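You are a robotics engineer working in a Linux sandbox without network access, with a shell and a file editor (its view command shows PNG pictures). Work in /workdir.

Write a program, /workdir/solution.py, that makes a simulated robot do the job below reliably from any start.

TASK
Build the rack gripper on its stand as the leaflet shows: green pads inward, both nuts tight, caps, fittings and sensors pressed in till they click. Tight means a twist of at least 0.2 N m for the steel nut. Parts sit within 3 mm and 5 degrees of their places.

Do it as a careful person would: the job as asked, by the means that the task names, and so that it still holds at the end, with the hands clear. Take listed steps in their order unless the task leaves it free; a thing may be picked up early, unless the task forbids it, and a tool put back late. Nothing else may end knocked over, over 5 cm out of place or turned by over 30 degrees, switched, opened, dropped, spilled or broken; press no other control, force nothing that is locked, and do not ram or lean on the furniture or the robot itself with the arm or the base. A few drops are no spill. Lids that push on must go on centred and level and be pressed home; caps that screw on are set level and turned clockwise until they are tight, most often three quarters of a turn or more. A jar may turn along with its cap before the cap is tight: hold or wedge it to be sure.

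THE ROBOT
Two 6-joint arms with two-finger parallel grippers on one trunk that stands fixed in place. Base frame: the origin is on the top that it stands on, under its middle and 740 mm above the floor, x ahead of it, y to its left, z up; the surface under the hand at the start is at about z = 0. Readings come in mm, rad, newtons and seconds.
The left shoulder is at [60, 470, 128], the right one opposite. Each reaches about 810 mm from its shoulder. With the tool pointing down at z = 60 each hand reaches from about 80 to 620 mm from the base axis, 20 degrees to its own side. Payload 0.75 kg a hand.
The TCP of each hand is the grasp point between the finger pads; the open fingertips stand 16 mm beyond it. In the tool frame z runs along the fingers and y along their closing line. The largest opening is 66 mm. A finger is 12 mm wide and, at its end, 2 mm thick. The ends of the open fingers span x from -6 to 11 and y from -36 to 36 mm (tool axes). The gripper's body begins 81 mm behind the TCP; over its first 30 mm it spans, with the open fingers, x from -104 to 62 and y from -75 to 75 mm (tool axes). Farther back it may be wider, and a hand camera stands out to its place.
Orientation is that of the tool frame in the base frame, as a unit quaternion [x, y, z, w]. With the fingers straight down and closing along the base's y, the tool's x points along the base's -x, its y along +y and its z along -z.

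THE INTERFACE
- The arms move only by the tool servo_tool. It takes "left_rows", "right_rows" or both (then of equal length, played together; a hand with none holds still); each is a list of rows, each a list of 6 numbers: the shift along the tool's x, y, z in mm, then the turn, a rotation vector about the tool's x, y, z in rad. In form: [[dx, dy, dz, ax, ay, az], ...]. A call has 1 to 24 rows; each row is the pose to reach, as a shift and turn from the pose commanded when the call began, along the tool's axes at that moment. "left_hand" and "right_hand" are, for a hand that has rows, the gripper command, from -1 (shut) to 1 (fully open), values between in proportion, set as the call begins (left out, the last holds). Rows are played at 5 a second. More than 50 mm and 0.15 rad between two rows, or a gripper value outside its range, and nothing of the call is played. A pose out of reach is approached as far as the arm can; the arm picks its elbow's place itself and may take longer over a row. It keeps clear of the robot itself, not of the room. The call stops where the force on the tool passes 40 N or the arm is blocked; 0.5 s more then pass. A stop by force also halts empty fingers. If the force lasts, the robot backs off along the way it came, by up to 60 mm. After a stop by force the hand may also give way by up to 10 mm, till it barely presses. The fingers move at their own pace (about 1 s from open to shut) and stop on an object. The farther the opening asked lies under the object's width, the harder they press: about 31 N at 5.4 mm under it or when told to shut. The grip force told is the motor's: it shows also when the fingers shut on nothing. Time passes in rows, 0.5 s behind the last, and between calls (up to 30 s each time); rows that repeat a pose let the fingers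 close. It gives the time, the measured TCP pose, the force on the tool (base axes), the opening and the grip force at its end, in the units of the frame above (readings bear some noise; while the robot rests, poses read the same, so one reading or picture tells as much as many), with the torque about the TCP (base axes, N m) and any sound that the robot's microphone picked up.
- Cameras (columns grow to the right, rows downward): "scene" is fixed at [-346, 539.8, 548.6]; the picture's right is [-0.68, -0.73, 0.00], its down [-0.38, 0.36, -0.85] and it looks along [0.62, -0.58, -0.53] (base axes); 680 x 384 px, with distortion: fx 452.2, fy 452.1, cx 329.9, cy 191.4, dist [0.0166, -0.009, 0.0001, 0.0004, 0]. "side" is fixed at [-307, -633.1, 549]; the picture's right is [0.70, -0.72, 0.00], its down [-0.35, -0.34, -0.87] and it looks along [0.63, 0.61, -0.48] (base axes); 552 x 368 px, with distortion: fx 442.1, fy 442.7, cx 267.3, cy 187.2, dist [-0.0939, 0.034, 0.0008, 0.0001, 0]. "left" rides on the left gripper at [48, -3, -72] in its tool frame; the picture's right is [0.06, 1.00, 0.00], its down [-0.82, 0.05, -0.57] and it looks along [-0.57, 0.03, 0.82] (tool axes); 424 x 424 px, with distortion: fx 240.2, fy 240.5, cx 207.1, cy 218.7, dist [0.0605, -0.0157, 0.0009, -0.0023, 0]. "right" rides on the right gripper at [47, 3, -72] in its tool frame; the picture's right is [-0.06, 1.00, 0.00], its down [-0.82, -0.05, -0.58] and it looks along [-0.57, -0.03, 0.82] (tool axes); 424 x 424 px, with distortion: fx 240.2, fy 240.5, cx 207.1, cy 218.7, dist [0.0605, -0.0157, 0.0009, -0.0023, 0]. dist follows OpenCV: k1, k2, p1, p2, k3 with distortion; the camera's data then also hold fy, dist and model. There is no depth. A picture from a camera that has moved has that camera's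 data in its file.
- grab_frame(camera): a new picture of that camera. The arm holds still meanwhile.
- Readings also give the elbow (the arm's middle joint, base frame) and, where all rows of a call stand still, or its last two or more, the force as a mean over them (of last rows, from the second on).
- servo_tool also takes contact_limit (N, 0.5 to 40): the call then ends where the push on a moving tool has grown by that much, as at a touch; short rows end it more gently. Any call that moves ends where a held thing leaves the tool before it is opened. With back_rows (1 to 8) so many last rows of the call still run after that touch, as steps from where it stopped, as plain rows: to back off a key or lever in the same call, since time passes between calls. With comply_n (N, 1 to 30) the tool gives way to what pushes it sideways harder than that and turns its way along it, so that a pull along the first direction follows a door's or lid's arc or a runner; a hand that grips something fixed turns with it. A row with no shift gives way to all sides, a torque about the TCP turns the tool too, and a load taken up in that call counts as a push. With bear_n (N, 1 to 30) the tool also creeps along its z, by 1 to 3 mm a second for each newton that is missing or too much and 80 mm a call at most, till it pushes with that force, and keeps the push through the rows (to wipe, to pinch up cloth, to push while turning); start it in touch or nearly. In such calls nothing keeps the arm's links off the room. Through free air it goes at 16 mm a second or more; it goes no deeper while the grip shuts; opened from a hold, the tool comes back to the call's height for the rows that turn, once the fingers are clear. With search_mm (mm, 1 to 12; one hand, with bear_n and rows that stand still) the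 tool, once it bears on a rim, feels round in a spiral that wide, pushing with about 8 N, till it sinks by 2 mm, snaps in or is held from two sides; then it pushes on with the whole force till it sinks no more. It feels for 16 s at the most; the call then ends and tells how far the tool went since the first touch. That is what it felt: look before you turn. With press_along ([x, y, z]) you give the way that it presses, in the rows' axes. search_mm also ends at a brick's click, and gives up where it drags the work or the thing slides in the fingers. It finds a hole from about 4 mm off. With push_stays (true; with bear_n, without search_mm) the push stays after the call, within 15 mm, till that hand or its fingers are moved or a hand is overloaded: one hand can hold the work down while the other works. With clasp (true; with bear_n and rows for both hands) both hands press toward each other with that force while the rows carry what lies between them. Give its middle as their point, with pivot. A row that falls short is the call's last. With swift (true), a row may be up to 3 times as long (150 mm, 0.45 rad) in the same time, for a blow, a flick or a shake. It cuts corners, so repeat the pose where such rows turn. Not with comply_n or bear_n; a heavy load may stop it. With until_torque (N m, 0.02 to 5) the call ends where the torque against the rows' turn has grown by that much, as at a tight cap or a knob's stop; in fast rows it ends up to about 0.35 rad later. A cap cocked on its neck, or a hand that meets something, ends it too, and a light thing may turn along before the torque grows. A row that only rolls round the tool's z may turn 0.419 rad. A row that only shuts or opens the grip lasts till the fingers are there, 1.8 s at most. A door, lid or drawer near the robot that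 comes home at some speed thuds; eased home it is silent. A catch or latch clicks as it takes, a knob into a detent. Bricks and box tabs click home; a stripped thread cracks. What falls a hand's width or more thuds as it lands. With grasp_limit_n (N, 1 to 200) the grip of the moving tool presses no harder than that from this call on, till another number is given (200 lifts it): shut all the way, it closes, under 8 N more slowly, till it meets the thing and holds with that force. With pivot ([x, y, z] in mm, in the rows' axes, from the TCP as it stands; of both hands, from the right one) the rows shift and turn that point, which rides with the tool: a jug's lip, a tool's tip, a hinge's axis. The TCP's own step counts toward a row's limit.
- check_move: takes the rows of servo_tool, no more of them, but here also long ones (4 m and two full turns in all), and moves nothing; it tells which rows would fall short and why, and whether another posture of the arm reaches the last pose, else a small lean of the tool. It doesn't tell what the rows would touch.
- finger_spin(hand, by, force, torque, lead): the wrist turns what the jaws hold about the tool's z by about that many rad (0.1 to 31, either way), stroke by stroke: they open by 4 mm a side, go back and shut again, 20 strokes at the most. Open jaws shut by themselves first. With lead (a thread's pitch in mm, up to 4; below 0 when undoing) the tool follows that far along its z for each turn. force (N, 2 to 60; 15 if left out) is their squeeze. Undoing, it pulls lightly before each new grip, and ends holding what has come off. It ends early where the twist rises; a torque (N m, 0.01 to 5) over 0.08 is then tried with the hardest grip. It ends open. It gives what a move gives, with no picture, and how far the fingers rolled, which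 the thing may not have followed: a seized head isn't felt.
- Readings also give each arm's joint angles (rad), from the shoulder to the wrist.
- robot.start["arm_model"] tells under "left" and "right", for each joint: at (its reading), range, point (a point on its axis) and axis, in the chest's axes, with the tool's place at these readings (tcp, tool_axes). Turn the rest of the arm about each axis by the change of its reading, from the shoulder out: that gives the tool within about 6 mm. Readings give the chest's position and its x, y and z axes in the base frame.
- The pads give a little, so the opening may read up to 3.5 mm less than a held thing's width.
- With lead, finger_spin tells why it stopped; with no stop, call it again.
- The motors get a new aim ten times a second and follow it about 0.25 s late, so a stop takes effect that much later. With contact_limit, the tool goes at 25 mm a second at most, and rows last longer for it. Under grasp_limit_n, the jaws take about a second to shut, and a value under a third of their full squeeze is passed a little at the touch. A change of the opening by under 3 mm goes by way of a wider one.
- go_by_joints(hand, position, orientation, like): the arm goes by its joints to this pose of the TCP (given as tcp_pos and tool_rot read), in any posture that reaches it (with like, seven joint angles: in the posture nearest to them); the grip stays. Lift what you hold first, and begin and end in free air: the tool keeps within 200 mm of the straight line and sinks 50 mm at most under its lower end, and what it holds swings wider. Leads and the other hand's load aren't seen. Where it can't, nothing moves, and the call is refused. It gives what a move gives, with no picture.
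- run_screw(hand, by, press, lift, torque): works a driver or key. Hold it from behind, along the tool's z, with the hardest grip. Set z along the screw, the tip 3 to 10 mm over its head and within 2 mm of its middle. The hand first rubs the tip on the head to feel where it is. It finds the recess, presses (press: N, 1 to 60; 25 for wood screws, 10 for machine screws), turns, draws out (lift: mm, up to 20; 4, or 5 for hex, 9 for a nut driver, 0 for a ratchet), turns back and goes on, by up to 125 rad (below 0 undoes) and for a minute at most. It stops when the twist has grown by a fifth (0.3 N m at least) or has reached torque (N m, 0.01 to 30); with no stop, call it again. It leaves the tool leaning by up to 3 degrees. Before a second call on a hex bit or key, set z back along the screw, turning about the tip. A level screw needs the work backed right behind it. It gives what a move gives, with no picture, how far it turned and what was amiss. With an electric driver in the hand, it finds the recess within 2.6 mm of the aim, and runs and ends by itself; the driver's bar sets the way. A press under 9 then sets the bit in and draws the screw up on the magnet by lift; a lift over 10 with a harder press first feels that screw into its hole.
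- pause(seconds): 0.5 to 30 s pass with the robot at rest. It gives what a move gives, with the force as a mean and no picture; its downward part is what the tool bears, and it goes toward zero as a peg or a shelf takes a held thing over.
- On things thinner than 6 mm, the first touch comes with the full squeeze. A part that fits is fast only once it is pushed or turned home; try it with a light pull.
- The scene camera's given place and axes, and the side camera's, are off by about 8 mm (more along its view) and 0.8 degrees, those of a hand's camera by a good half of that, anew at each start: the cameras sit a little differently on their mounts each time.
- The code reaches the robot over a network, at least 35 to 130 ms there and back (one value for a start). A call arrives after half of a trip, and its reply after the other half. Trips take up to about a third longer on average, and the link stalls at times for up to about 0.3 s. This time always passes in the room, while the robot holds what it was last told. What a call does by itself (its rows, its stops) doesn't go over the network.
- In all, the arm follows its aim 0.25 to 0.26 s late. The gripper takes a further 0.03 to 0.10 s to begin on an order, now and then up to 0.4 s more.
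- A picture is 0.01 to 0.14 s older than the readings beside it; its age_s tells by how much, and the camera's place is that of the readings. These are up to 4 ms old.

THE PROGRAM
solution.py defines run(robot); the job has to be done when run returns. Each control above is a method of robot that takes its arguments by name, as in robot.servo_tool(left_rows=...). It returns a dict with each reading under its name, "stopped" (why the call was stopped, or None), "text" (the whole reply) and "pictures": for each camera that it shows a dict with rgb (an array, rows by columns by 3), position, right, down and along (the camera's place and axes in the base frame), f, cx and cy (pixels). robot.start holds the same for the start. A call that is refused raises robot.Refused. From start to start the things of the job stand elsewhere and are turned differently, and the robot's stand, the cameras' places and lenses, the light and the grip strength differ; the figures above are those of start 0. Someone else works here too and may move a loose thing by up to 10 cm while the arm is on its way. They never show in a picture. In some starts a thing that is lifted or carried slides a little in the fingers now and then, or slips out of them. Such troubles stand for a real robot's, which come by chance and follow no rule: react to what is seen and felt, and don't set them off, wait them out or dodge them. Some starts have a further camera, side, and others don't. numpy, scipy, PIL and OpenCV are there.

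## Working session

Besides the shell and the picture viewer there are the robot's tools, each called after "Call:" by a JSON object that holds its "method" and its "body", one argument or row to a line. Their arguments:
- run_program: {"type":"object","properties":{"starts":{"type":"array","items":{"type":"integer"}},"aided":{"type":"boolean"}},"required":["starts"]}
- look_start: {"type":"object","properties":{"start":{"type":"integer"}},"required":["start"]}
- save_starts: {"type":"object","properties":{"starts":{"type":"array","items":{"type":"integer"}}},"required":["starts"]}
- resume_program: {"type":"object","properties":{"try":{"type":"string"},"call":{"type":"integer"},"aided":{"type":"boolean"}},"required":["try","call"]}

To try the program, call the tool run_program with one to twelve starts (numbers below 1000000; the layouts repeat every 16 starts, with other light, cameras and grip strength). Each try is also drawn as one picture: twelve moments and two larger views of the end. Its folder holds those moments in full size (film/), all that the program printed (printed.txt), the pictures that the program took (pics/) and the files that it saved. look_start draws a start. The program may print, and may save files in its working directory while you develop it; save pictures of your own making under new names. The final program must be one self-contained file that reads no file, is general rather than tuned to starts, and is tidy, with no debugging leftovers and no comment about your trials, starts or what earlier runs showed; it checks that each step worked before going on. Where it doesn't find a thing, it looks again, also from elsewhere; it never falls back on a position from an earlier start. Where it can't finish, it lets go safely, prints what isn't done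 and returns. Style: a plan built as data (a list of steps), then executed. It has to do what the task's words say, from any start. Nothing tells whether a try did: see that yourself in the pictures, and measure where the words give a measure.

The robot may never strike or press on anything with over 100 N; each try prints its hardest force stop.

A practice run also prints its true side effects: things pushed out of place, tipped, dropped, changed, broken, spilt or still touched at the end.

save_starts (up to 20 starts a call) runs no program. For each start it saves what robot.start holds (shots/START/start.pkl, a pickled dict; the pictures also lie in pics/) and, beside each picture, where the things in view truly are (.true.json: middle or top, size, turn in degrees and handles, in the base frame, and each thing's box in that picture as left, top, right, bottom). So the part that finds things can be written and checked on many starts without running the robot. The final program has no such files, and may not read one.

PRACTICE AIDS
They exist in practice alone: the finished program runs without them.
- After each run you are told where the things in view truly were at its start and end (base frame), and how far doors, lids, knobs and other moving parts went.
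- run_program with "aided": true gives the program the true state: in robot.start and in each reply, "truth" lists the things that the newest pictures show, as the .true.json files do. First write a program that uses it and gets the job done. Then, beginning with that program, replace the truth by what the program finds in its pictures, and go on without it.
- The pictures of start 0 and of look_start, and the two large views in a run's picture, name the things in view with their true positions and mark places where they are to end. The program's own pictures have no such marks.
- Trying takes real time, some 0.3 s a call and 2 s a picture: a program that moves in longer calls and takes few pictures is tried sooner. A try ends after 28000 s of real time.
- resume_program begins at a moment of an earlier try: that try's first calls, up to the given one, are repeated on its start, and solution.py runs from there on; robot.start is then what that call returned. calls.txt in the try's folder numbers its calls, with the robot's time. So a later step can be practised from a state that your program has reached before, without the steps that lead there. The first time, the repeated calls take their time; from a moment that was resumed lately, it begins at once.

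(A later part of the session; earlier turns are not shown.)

View /workdir/v/scenes2.png

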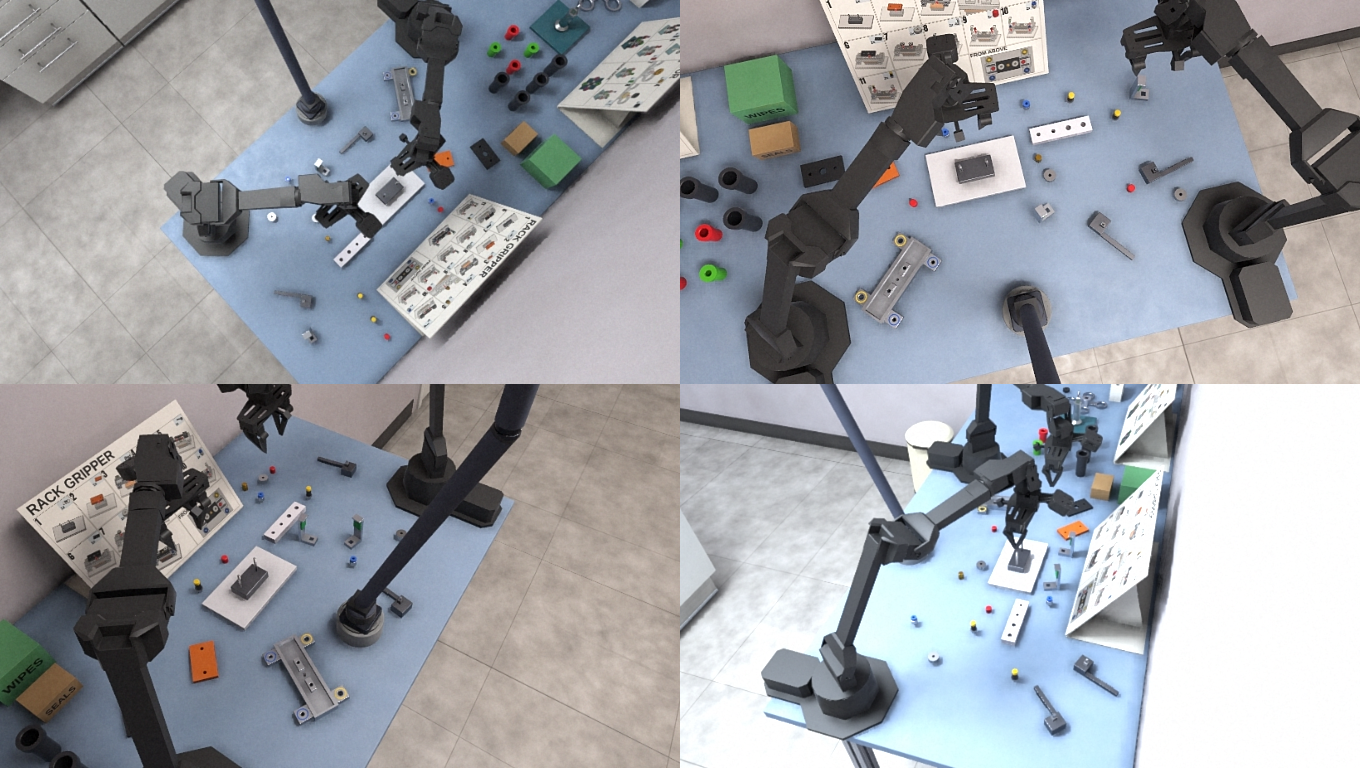

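View /workdir/v/scenes3.png

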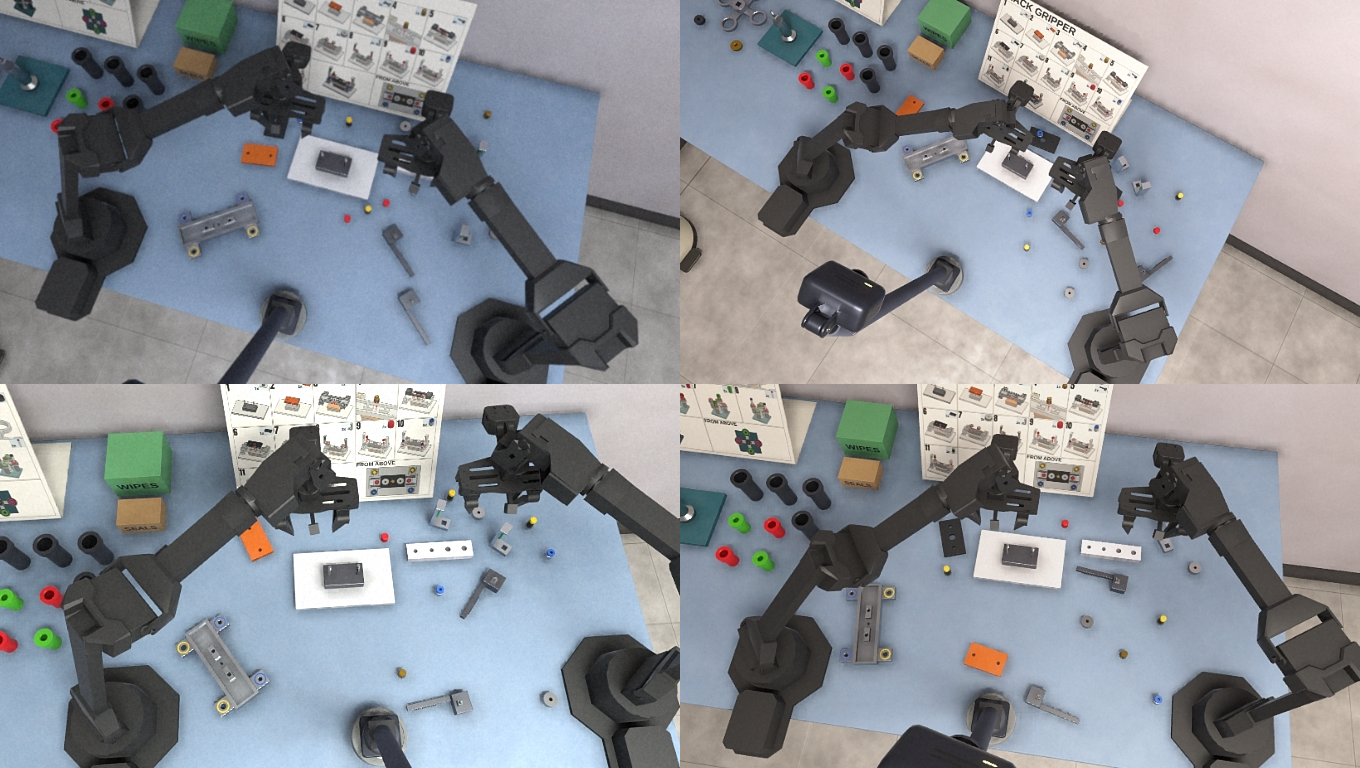

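```bash
cd /workdir; cat > v/geo.py <<'E'
import numpy as np, cv2, pickle, json
def K(p): return np.array([[p['f'],0,p['cx']],[0,p.get('fy',p['f']),p['cy']],[0,0,1.]])
def Rc(p): return np.array([p['right'],p['down'],p['along']],float).T
def rays(p,uv):
    uv=np.asarray(uv,float).reshape(-1,1,2)
    n=cv2.undistortPoints(uv,K(p),np.array(p.get('dist',np.zeros(5)),float)).reshape(-1,2)
    return np.c_[n,np.ones(len(n))]@Rc(p).T
def onz(p,uv,z=0):
    d=rays(p,uv); o=np.array(p['position'],float)
    return o+d*((z-o[2])/d[:,2])[:,None]
def proj(p,X):
    X=(np.asarray(X,float).reshape(-1,3)-np.array(p['position']))@Rc(p)
    uv,_=cv2.projectPoints(X,np.zeros(3),np.zeros(3),K(p),np.array(p.get('dist',np.zeros(5)),float))
    return uv.reshape(-1,2)
def tri(obs):
    A=np.zeros((3,3));b=np.zeros(3)
    for p,uv in obs:
        d=rays(p,uv)[0]; d/=np.linalg.norm(d); M=np.eye(3)-np.outer(d,d); A+=M; b+=M@np.array(p['position'])
    return np.linalg.solve(A,b)
def start(i): return pickle.load(open(f'/workdir/shots/{i}/start.pkl','rb'))
E
cd v; python3 -c "
from geo import *
s=start(0);p=s['pictures']
print(onz(p['scene'],[(160,207),(304,146),(230,211),(297,179),(336,198),(265,237)]))
print(onz(p['scene'],[(313,168),(351,152),(319,178)],10))
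s=start(2);p=s['pictures']
print(onz(p['scene'],[(178,625-384),(296,548-384)]))
print(tri([(start(0)['pictures']['scene'],(263,40)),(start(0)['pictures']['side'],(370,100))]))
"
python3 -c "
import cv2
for c in ['left','right']:
    a=cv2.imread(f'/workdir/shots/0/pics/000_{c}.png'); cv2.imwrite(f'/workdir/v/{c}.png',cv2.resize(a[::-1,::-1],None,fx=2.5,fy=2.5,interpolation=cv2.INTER_CUBIC))
a=cv2.imread(f'/workdir/shots/0/pics/000_scene.png'); cv2.imwrite(f'/workdir/v/scene.png',cv2.resize(a[30:360,100:500],None,fx=3,fy=3,interpolation=cv2.INTER_CUBIC))
"
```

```text
[[ 510.33663409  250.33364657    0.        ]
 [ 528.46751676 -175.76850447    0.        ]
 [ 392.90439226  147.04921456    0.        ]
 [ 401.07907653  -46.2690253     0.        ]
 [ 274.93839351  -56.39575093    0.        ]
 [ 266.57959194  146.12318468    0.        ]]
[[ 402.52686039  -99.10204484   10.        ]
 [ 400.40436937 -230.35357708   10.        ]
 [ 355.44307558  -76.99210277   10.        ]]
[[ 518.11970082  280.23653417    0.        ]
 [ 496.45904136 -162.7233011     0.        ]]
[ 578.84212423 -108.98323681  258.37218077]
```

View /workdir/v/scene.png

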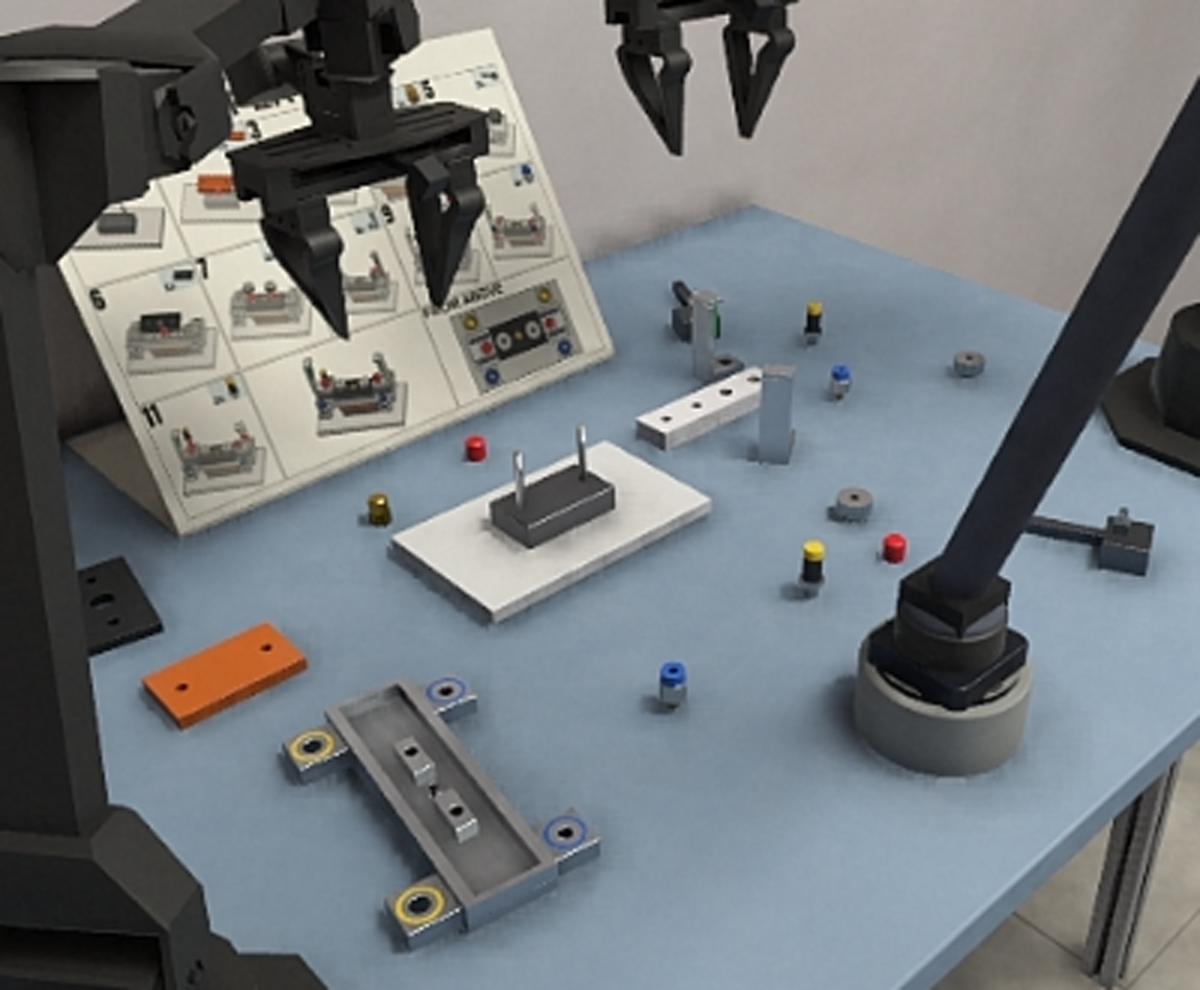

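View /workdir/v/right.png

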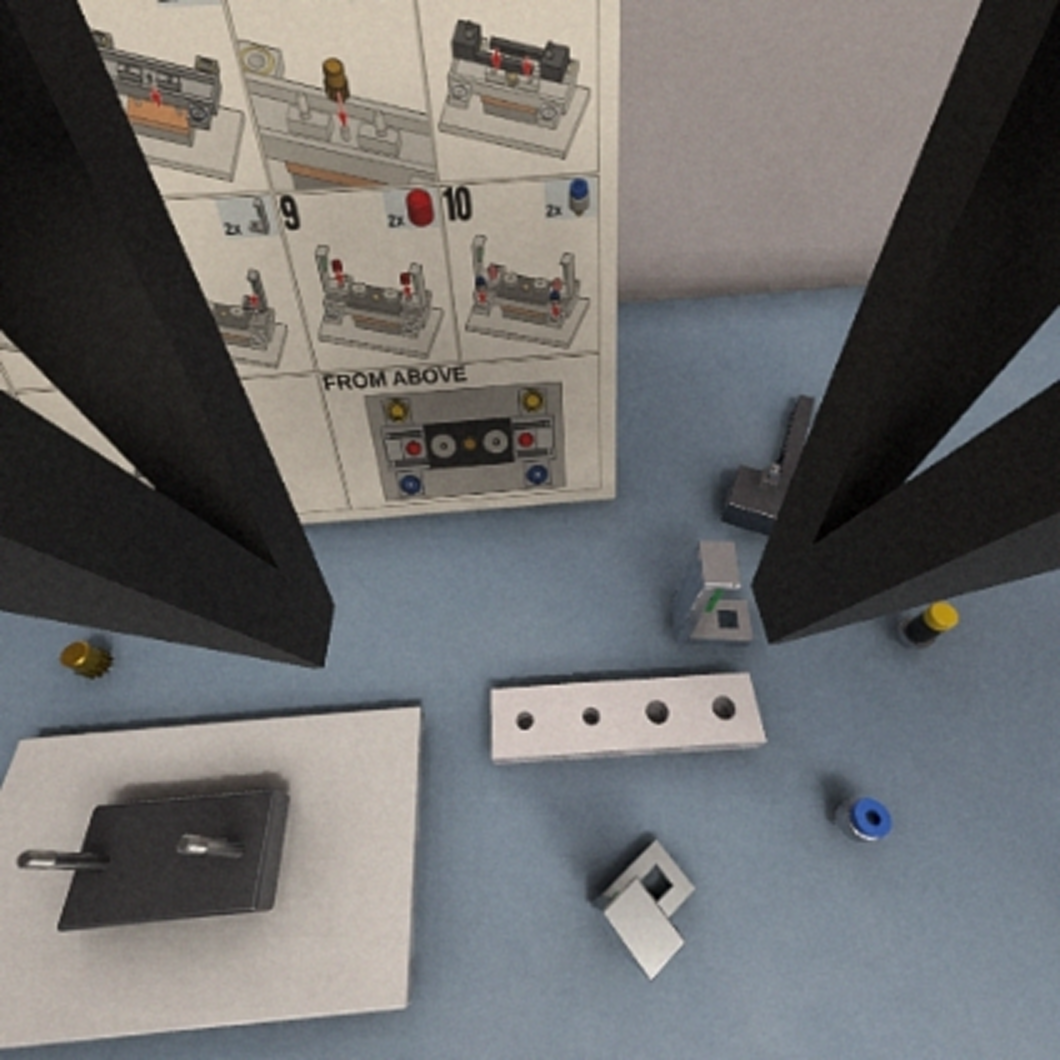

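```bash
cd /workdir; mkdir -p dev; cat > dev/xlib.py <<'E'
import numpy as np, cv2, pickle, json, time
from scipy.spatial.transform import Rotation as Rot, Slerp
DOWN = np.diag([-1., 1., -1.])
def Rz(a): return Rot.from_euler('z', a, degrees=True).as_matrix()
def Ry(a): return Rot.from_euler('y', a, degrees=True).as_matrix()
def Rx(a): return Rot.from_euler('x', a, degrees=True).as_matrix()
class Arm:
    def __init__(s, robot, side):
        s.r = robot; s.side = side; s.take(robot.start); s.cp = s.p.copy(); s.cR = s.R.copy()
    def take(s, rep):
        s.rep = rep
        s.p = np.array(rep[s.side + '_tcp_pos'], float); s.R = Rot.from_quat(rep[s.side + '_tool_rot']).as_matrix()
        s.F = np.array(rep[s.side + '_ft_force']); s.w = rep[s.side + '_grip_width']
    def move(s, p=None, R=None, step=40, astep=0.14, hold=0, grip=None, **kw):
        p = s.cp if p is None else np.array(p, float); R = s.cR if R is None else R
        rv = Rot.from_matrix(s.cR.T @ R).as_rotvec()
        n = int(max(1, np.ceil(np.linalg.norm(p - s.cp) / step), np.ceil(np.linalg.norm(rv) / astep)))
        p0, R0 = s.cp.copy(), s.cR.copy()
        poses = [(p0 + (p - p0) * min(1, (i + 1) / n), R0 @ Rot.from_rotvec(rv * min(1, (i + 1) / n)).as_matrix()) for i in range(n + hold)]
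        for k in range(0, len(poses), 24):
            ch = poses[k:k + 24]
            rows = [list(s.cR.T @ (a - s.cp)) + list(Rot.from_matrix(s.cR.T @ b).as_rotvec()) for a, b in ch]
            a = {s.side + '_rows': [[float(x) for x in r] for r in rows]}
            if grip is not None: a[s.side + '_hand'] = grip
            rep = s.r.servo_tool(**a, **kw); s.take(rep)
            s.cp, s.cR = ch[-1]
            if rep['stopped']:
                print('STOP', rep['stopped']); s.cp, s.cR = s.p.copy(), s.R.copy(); break
        return rep
    def err(s):
        return np.round(s.p - s.cp, 1), np.round(np.degrees(Rot.from_matrix(s.R @ s.cR.T).as_rotvec()), 1)
E
cat > dev/x1.py <<'E'
def run(robot):
    L = Arm(robot, 'left'); Rr = Arm(robot, 'right')
    rep = Rr.move([300, -330, 260]); print(rep['text']); print(rep.keys(), rep['pictures'].keys())
    cam_off = np.array([48, -3, -72.])
    up = np.array([0.42, 0, 0.907]); nrm = np.array([-0.907, 0, 0.42])
    k = 0
    R = Ry(-30) @ DOWN
    for h in (215, 135, 60):
        ys = [205, 120, 40, -45, -125]
        if h == 135: ys = ys[::-1]
        for y in ys:
            tgt = np.array([519, y, 0]) + up * (h + 25)
            cam = tgt + nrm * 150
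            rep = L.move(cam - R @ cam_off, R, hold=1)
            print(h, y, L.p, L.err(), L.F, rep['time'])
            g = robot.grab_frame(camera='left')
            if k == 0: print(g['text']); print(g.keys())
            k += 1
    g = robot.grab_frame(camera='scene')
E
cat dev/xlib.py dev/x1.py > solution.py
```

```text
(no output)
```

Call:
{"method": "run_program", "body": {
  "starts": [0]
}}

```text
start 0: the program ran to its end; ended at 22 s after 32 calls; force stops 0; side effects: none; picture: runs/003_start0/film.png
truly, at the start (base frame, mm): wrist plate middle [326.0, 291.0, 5.0], turned 90.0 degrees; gripper housing middle [148.0, 258.0, 9.0], turned -8.0 degrees; brass pinion middle [415.0, 123.0, 11.0], turned 45.0 degrees; gripper cover middle [449.0, 315.0, 4.0], turned -9.0 degrees; toothed jaw middle [52.0, -212.0, 21.0], turned -155.0 degrees; gripper finger middle [413.0, -223.0, 40.0], turned 84.0 degrees; toothed jaw middle [527.0, -286.0, 21.0], turned 154.0 degrees; gripper finger middle [286.0, -163.0, 40.0], turned 125.0 degrees; steel nut middle [263.0, -384.0, 8.0], turned -147.0 degrees; finger cap middle [443.0, 17.0, 8.0], turned -137.0 degrees; air fitting middle [118.0, 107.0, 14.0], turned 63.0 degrees; jaw sensor middle [136.0, -38.0, 20.0], turned 119.0 degrees; steel nut middle [182.0, -135.0, 8.0], turned -54.0 degrees; finger cap middle [127.0, -114.0, 8.0], turned -100.0 degrees; air fitting middle [310.0, -267.0, 14.0], turned -112.0 degrees; jaw sensor middle [398.0, -329.0, 20.0], turned -81.0 degrees
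truly, at the end (base frame, mm): wrist plate middle [326.0, 291.0, 5.0], turned 90.0 degrees; gripper housing middle [148.0, 258.0, 9.0], turned -8.0 degrees; brass pinion middle [415.0, 123.0, 11.0], turned 45.0 degrees; gripper cover middle [449.0, 315.0, 4.0], turned -9.0 degrees; toothed jaw middle [52.0, -212.0, 21.0], turned -155.0 degrees; gripper finger middle [413.0, -223.0, 40.0], turned 84.0 degrees; toothed jaw middle [527.0, -286.0, 21.0], turned 154.0 degrees; gripper finger middle [286.0, -163.0, 40.0], turned 125.0 degrees; steel nut middle [263.0, -384.0, 8.0], turned -147.0 degrees; finger cap middle [443.0, 17.0, 8.0], turned -137.0 degrees; air fitting middle [118.0, 107.0, 14.0], turned 63.0 degrees; jaw sensor middle [136.0, -38.0, 20.0], turned 119.0 degrees; steel nut middle [182.0, -135.0, 8.0], turned -54.0 degrees; finger cap middle [127.0, -114.0, 8.0], turned -100.0 degrees; air fitting middle [310.0, -267.0, 14.0], turned -112.0 degrees; jaw sensor middle [398.0, -329.0, 20.0], turned -81.0 degrees
 5.1]
right_ft_torque: [-0.08, -0.04, -0.01]
right_grip_width: 66.0
right_grasp_force: 0.0
right_joint angles: [0.527, -0.248, 0.0, 1.73, 0.0, 1.676, 0.527]
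right_elbow: [45.9, -478.0, 432.9]
right joints allow a turn about the tool's z of: [2.443, -3.491]
chest position: [-0.1, -0.1, 127.9]
chest axes: [[1.0, 0.0, 0.0], [0.0, 1.0, 0.0], [0.0, 0.0, 1.0]]
dict_keys(['stopped', 'text', 'time', 'left_tcp_pos', 'left_tool_rot', 'left_ft_force', 'left_ft_torque', 'left_grip_width', 'left_grasp_force', 'left_joint angles', 'left_elbow', 'right_tcp_pos', 'right_tool_rot', 'right_ft_force', 'right_ft_torque', 'right_grip_width', 'right_grasp_force', 'right_joint angles', 'right_elbow', "right joints allow a turn about the tool's z of", 'chest position', 'chest axes', 'pictures']) dict_keys([])
215 205 [559.  207.9 242.2] (array([-2.3, -0.1, -0.1]), array([-0.2,  0.6, -0.1])) [-15.7   8.9  -6.8] 4.0
taken
dict_keys(['stopped', 'text', 'taken', 'pictures'])
215 120 [561.3 123.6 244. ] (array([-0. ,  0.6,  1.7]), array([-0.4,  0.2,  0. ])) [-14.1  13.4  -7.2] 5.5
215 40 [561.7 121.7 243.3] (array([ 0.4, 78.7,  1. ]), array([-0.4,  0.1,  0.1])) [-11.9  11.6  -6.3] 6.4
215 -45 [560.7 119.7 243.3] (array([ -0.6, 161.7,   1. ]), array([-0.4,  0.2,  0.1])) [-9.4  8.3 -4.1] 7.4
215 -125 [559.8 118.4 242.4] (array([-1.500e+00,  2.404e+02,  1.000e-01]), array([-0.4,  0.3,  0. ])) [-7.6  7.4 -2.7] 8.3
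135 -125 [528.2 118.2 151.6] (array([  0.5, 240.2, -18.2]), array([0.9, 1.6, 0.1])) [ 17.6 -15.6   3.4] 9.8
135 -45 [525.7 196.5 154.1] (array([ -2. , 238.5, -15.7]), array([0.6, 1.5, 0. ])) [ 14.1 -12.1   1.8] 11.0
135 40 [525.1 283.7 155.7] (array([ -2.6, 240.7, -14.1]), array([0.1, 1.6, 0. ])) [13.5 -8.   1.8] 12.5
135 120 [525.5 363.7 155.5] (array([ -2.2, 240.7, -14.3]), array([-0.4,  1.6,  0. ])) [13.2 -5.3  1.8] 13.8
135 205 [527.6 448.6 155.6] (array([-1.000e-01,  2.406e+02, -1.420e+01]), array([-0.8,  1.8,  0. ])) [14.3 -1.8  1.5] 15.3
60 205 [492.  448.7  91.4] (array([ -4.2, 240.7, -10.3]), array([-0.8,  1.5,  0. ])) [13.8  0.6 -0.6] 16.6
60 120 [490.2 365.8 101.4] (array([ -6. , 242.8,  -0.3]), array([-0.8,  0.3,  0. ])) [-10.8   5.2  -0.7] 18.0
60 40 [492.  287.3 102.1] (array([ -4.2, 244.3,   0.4]), array([-0.7,  0.2,  0. ])) [-10.3   7.2  -2.2] 19.3
60 -45 [493.5 203.  100.8] (array([ -2.7, 245. ,  -0.9]), array([-0.6,  0.3, -0.1])) [-9.5  9.8 -2.3] 20.8
60 -125 [494.4 122.5 100.9] (array([ -1.8, 244.5,  -0.8]), array([-0.4,  0.3,  0. ])) [-10.5  13.3  -1.9] 22.1
```

```bash
cd /workdir/runs/003_start0; ls . pics film | head -80; head -30 printed.txt; cat calls.txt | cut -c1-300 | head -12
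```

```text
.:
calls.txt
film
film.png
pics
printed.txt
solution.py

film:
00_0s.png
01_5s.png
02_5s.png
03_11s.png
04_11s.png
05_17s.png
06_17s.png
07_22s.png
08_22s.png
09_22s.png
10_22s.png
11_22s.png

pics:
000_left.json
000_left.png
000_right.json
000_right.png
000_scene.json
000_scene.png
000_side.json
000_side.png
003_left.json
003_left.png
006_left.json
006_left.png
008_left.json
008_left.png
010_left.json
010_left.png
012_left.json
012_left.png
014_left.json
014_left.png
017_left.json
017_left.png
019_left.json
019_left.png
021_left.json
021_left.png
023_left.json
023_left.png
026_left.json
026_left.png
028_left.json
028_left.png
030_left.json
030_left.png
032_left.json
032_left.png
035_left.json
035_left.png
036_scene.json
036_scene.png
time: 1.8
left_tcp_pos: [322.5, 147.1, 216.3]
left_tool_rot: [0.0, 1.0, 0.006, -0.003]
left_ft_force: [-2.9, 3.8, -2.6]
left_ft_torque: [-0.29, -0.12, -0.01]
left_grip_width: 66.0
left_grasp_force: 0.1
left_joint angles: [0.888, 0.204, 0.0, 1.346, -0.002, 1.606, 0.887]
left_elbow: [135.1, 378.0, 410.0]
right_tcp_pos: [301.8, -329.3, 260.3]
right_tool_rot: [0.001, 1.0, -0.004, -0.007]
right_ft_force: [9.1, 5.3, 5.1]
right_ft_torque: [-0.08, -0.04, -0.01]
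right_grip_width: 66.0
right_grasp_force: 0.0
right_joint angles: [0.527, -0.248, 0.0, 1.73, 0.0, 1.676, 0.527]
right_elbow: [45.9, -478.0, 432.9]
right joints allow a turn about the tool's z of: [2.443, -3.491]
chest position: [-0.1, -0.1, 127.9]
chest axes: [[1.0, 0.0, 0.0], [0.0, 1.0, 0.0], [0.0, 0.0, 1.0]]
dict_keys(['stopped', 'text', 'time', 'left_tcp_pos', 'left_tool_rot', 'left_ft_force', 'left_ft_torque', 'left_grip_width', 'left_grasp_force', 'left_joint angles', 'left_elbow', 'right_tcp_pos', 'right_tool_rot', 'right_ft_force', 'right_ft_torque', 'right_grip_width', 'right_grasp_force', 'right_joint angles', 'right_elbow', "right joints allow a turn about the tool's z of", 'chest position', 'chest axes', 'pictures']) dict_keys([])
215 205 [559.  207.9 242.2] (array([-2.3, -0.1, -0.1]), array([-0.2,  0.6, -0.1])) [-15.7   8.9  -6.8] 4.0
taken
dict_keys(['stopped', 'text', 'taken', 'pictures'])
215 120 [561.3 123.6 244. ] (array([-0. ,  0.6,  1.7]), array([-0.4,  0.2,  0. ])) [-14.1  13.4  -7.2] 5.5
215 40 [561.7 121.7 243.3] (array([ 0.4, 78.7,  1. ]), array([-0.4,  0.1,  0.1])) [-11.9  11.6  -6.3] 6.4
215 -45 [560.7 119.7 243.3] (array([ -0.6, 161.7,   1. ]), array([-0.4,  0.2,  0.1])) [-9.4  8.3 -4.1] 7.4
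215 -125 [559.8 118.4 242.4] (array([-1.500e+00,  2.404e+02,  1.000e-01]), array([-0.4,  0.3,  0. ])) [-7.6  7.4 -2.7] 8.3
135 -125 [528.2 118.2 151.6] (array([  0.5, 240.2, -18.2]), array([0.9, 1.6, 0.1])) [ 17.6 -15.6   3.4] 9.8
135 -45 [525.7 196.5 154.1] (array([ -2. , 238.5, -15.7]), array([0.6, 1.5, 0. ])) [ 14.1 -12.1   1.8] 11.0
1 1.8 s servo_tool
2 4.0 s servo_tool
3 4.1 s grab_frame
4 5.5 s servo_tool
5 5.5 s grab_frame
6 6.4 s servo_tool
7 6.5 s grab_frame
8 7.4 s servo_tool
9 7.5 s grab_frame
10 8.3 s servo_tool
11 8.4 s grab_frame
12 9.8 s servo_tool
```

View /workdir/runs/003_start0/film.png

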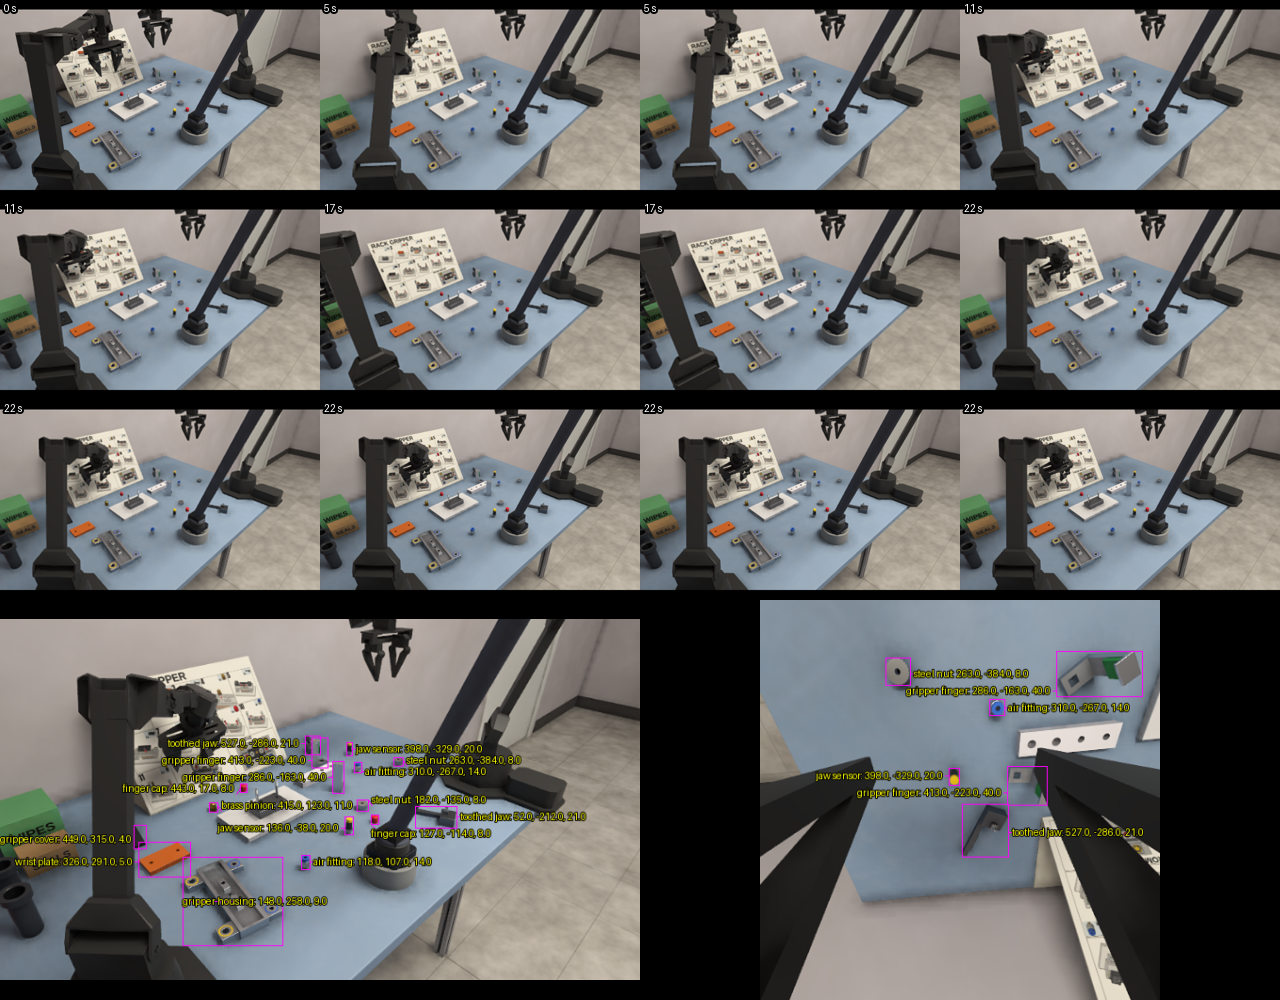

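```bash
cd /workdir; cat > v/m.py <<'E'
import sys, cv2, numpy as np, glob, os
# usage: m.py out scale cols flip files...
out, sc, cols, flip = sys.argv[1], float(sys.argv[2]), int(sys.argv[3]), int(sys.argv[4])
ims=[]
for f in sys.argv[5:]:
    a=cv2.imread(f)
    if flip and a.shape[0]==a.shape[1]: a=a[::-1,::-1]
    a=cv2.resize(a,None,fx=sc,fy=sc,interpolation=cv2.INTER_CUBIC if sc>=1 else cv2.INTER_AREA)
    cv2.putText(a,os.path.basename(f)[:-4],(3,14),0,0.5,(0,255,255),1)
    ims.append(a)
H=max(a.shape[0] for a in ims);W=max(a.shape[1] for a in ims)
rows=(len(ims)+cols-1)//cols
M=np.zeros((H*rows,W*cols,3),np.uint8)
for i,a in enumerate(ims): M[i//cols*H:i//cols*H+a.shape[0],i%cols*W:i%cols*W+a.shape[1]]=a
cv2.imwrite(out,M)
E
P=runs/003_start0/pics; python3 v/m.py v/a.png 1.6 2 1 $P/003_left.png $P/006_left.png $P/017_left.png $P/035_left.png
```

```text
(no output)
```

View /workdir/v/a.png

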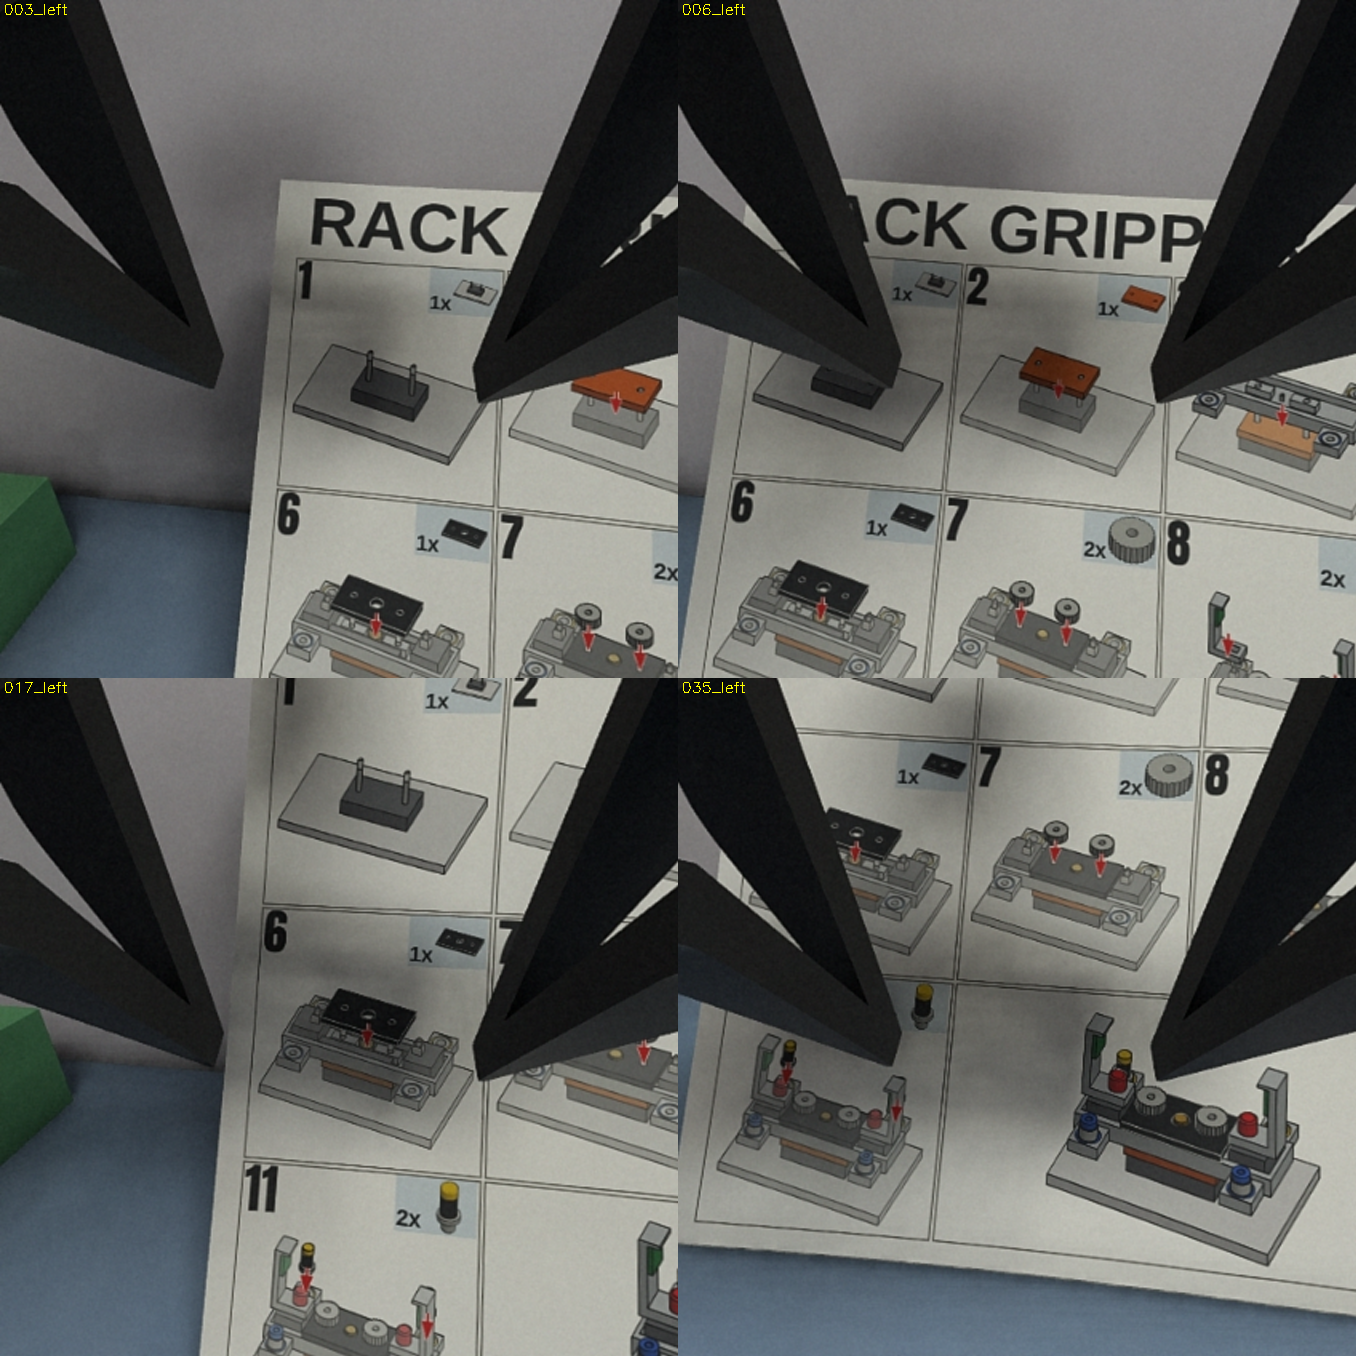

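```bash
cd /workdir; cat > dev/x1.py <<'E'
def run(robot):
    L = Arm(robot, 'left'); Rr = Arm(robot, 'right')
    L.move([250, 330, 260])
    cam_off = np.array([47, 3, -72.])
    up = np.array([0.47, 0, 0.88]); nrm = np.array([-0.88, 0, 0.47])
    R = Rz(15) @ Ry(-40) @ DOWN
    first = True
    for h, ys in ((235, [-125, -45, 30]), (150, [30, -45, -125]), (75, [-125, -45, 10])):
        for y in ys:
            tgt = np.array([522, y, 0]) + up * h
            look = R @ np.array([-0.57, 0, 0.82])
            cam = tgt - look * 140
            p = cam - R @ cam_off
            print('wrist', np.linalg.norm(p - R[:, 2] * 200 - [60, -470, 128]))
            rep = Rr.move(p, R, hold=1)
            print(h, y, Rr.p, Rr.err(), Rr.F, rep['time'])
            if np.abs(Rr.err()[0]).max() > 20 and first: print(rep['text']); first = False
            g = robot.grab_frame(camera='right')
    print(robot.check_move(right_rows=[[0, 400, 0, 0, 0, 0]]))
E
cat dev/xlib.py dev/x1.py > solution.py
```

```text
(no output)
```

Call:
{"method": "run_program", "body": {
  "starts": [0]
}}

```text
start 0: the program ran to its end; ended at 14 s after 20 calls; force stops 0; side effects: none; picture: runs/004_start0/film.png
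truly, at the start (base frame, mm): wrist plate middle [326.0, 291.0, 5.0], turned 90.0 degrees; gripper housing middle [148.0, 258.0, 9.0], turned -8.0 degrees; brass pinion middle [415.0, 123.0, 11.0], turned 45.0 degrees; gripper cover middle [449.0, 315.0, 4.0], turned -9.0 degrees; toothed jaw middle [52.0, -212.0, 21.0], turned -155.0 degrees; gripper finger middle [413.0, -223.0, 40.0], turned 84.0 degrees; toothed jaw middle [527.0, -286.0, 21.0], turned 154.0 degrees; gripper finger middle [286.0, -163.0, 40.0], turned 125.0 degrees; steel nut middle [263.0, -384.0, 8.0], turned -147.0 degrees; finger cap middle [443.0, 17.0, 8.0], turned -137.0 degrees; air fitting middle [118.0, 107.0, 14.0], turned 63.0 degrees; jaw sensor middle [136.0, -38.0, 20.0], turned 119.0 degrees; steel nut middle [182.0, -135.0, 8.0], turned -54.0 degrees; finger cap middle [127.0, -114.0, 8.0], turned -100.0 degrees; air fitting middle [310.0, -267.0, 14.0], turned -112.0 degrees; jaw sensor middle [398.0, -329.0, 20.0], turned -81.0 degrees
truly, at the end (base frame, mm): wrist plate middle [326.0, 291.0, 5.0], turned 90.0 degrees; gripper housing middle [148.0, 258.0, 9.0], turned -8.0 degrees; brass pinion middle [415.0, 123.0, 11.0], turned 45.0 degrees; gripper cover middle [449.0, 315.0, 4.0], turned -9.0 degrees; toothed jaw middle [52.0, -212.0, 21.0], turned -155.0 degrees; gripper finger middle [413.0, -223.0, 40.0], turned 84.0 degrees; toothed jaw middle [527.0, -286.0, 21.0], turned 154.0 degrees; gripper finger middle [286.0, -163.0, 40.0], turned 125.0 degrees; steel nut middle [263.0, -384.0, 8.0], turned -147.0 degrees; finger cap middle [443.0, 17.0, 8.0], turned -137.0 degrees; air fitting middle [118.0, 107.0, 14.0], turned 63.0 degrees; jaw sensor middle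 [136.0, -38.0, 20.0], turned 119.0 degrees; steel nut middle [182.0, -135.0, 8.0], turned -54.0 degrees; finger cap middle [127.0, -114.0, 8.0], turned -100.0 degrees; air fitting middle [310.0, -267.0, 14.0], turned -112.0 degrees; jaw sensor middle [398.0, -329.0, 20.0], turned -81.0 degrees
wrist 552.3671473650131
235 -125 [ 579.5 -142.5  219.5] (array([-2.9, -1. ,  1. ]), array([ 0.3,  0.6, -0.3])) [-13.1 -10.5  -4.6] 4.0
wrist 598.9510353029032
235 -45 [582.6 -63.  219.8] (array([ 0.2, -1.5,  1.3]), array([ 0.1,  0.3, -0.2])) [-16.8 -16.2  -7. ] 5.3
wrist 648.5739472624042
235 30 [582.  -51.8 219.2] (array([ -0.4, -65.3,   0.7]), array([ 0.3,  0.2, -0.4])) [-7.4 -7.8 -1.6] 6.3
time: 6.3
left_tcp_pos: [251.5, 327.3, 260.4]
left_tool_rot: [0.001, 1.0, 0.004, -0.004]
left_ft_force: [5.5, -4.9, 2.4]
left_ft_torque: [-0.04, -0.13, -0.01]
left_grip_width: 66.0
left_grasp_force: 0.0
left_joint angles: [0.641, -0.384, 0.0, 1.848, 0.0, 1.689, 0.639]
left_elbow: [13.8, 503.9, 429.0]
right_tcp_pos: [582.0, -51.8, 219.2]
right_tool_rot: [-0.118, 0.932, 0.046, 0.338]
right_ft_force: [-7.4, -7.8, -1.6]
right_ft_torque: [0.2, -0.09, 0.05]
right_grip_width: 66.0
right_grasp_force: 0.1
right_joint angles: [0.768, 0.925, 0.0, 0.267, -0.326, 1.333, 0.49]
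right_elbow: [258.0, -279.0, 260.9]
right hand out of reach, approached as far as the arm can: row 1 (row 1: the arm is stretched; short by 25.0 mm and 0.0 rad)
right joints allow a turn about the tool's z of: [2.443, -3.491]
chest position: [-0.1, -0.1, 127.9]
chest axes: [[1.0, 0.0, 0.0], [0.0, 1.0, 0.0], [0.0, 0.0, 1.0]]
wrist 599.6359346621659
150 30 [543.1 -49.2 129.4] (array([  0.7, -62.7, -14.3]), array([-0.9,  0.9,  0.3])) [12.2 13.8  3.2] 7.8
wrist 545.5799041030132
150 -45 [ 540.2 -125.5  126.8] (array([ -2.2, -64. , -16.9]), array([-0.8,  1.5, -0. ])) [12.  12.3  0.4] 9.1
wrist 493.9884154095071
150 -125 [ 541.  -203.4  130.2] (array([ -1.4, -61.9, -13.5]), array([-0.4,  1.5,  0.1])) [11.4  8.4 -0.6] 10.4
wrist 449.5216387881306
75 -125 [ 506.5 -204.6   73.3] (array([ -0.7, -63.1,  -4.4]), array([-0. ,  0.6, -0.1])) [7.2 4.6 0.1] 11.7
wrist 505.6704271964338
75 -45 [ 503.1 -126.3   80.5] (array([ -4.1, -64.8,   2.8]), array([0.4, 0.1, 0.2])) [ -8.9 -10.    1. ] 13.0
wrist 547.7227254894358
75 10 [503.7 -70.2  78.8] (array([ -3.5, -63.7,   1.1]), array([ 0.1, -0. ,  0.3])) [ -8.3 -11.    0.8] 14.2
{'stopped': None, 'text': 'right hand would fall short: row 1 (row 1: joint 2 at its end (1 is at the shoulder); short by 234.0 mm and 0.0 rad; no clear posture reaches the last pose from here)', 'right hand would fall short': 'row 1 (row 1: joint 2 at its end (1 is at the shoulder); short by 234.0 mm and 0.0 rad; no clear posture reaches the last pose from here)', 'pictures': {}}
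```

```bash
cd /workdir; P=runs/004_start0/pics; ls $P/*png; python3 v/m.py v/a.png 1.6 2 1 $P/003_right.png $P/005_right.png $P/010_right.png $P/022_right.png 2>&1 | tail -1
```

```text
runs/004_start0/pics/000_left.png
runs/004_start0/pics/000_right.png
runs/004_start0/pics/000_scene.png
runs/004_start0/pics/000_side.png
runs/004_start0/pics/003_right.png
runs/004_start0/pics/006_right.png
runs/004_start0/pics/008_right.png
runs/004_start0/pics/010_right.png
runs/004_start0/pics/012_right.png
runs/004_start0/pics/015_right.png
runs/004_start0/pics/017_right.png
runs/004_start0/pics/019_right.png
runs/004_start0/pics/021_right.png
AttributeError: 'NoneType' object has no attribute 'shape'
```

```bash
cd /workdir; P=runs/004_start0/pics; python3 v/m.py v/a.png 1.6 2 1 $P/003_right.png $P/008_right.png $P/010_right.png $P/021_right.png 2>&1 | tail -1
```

```text
(no output)
```

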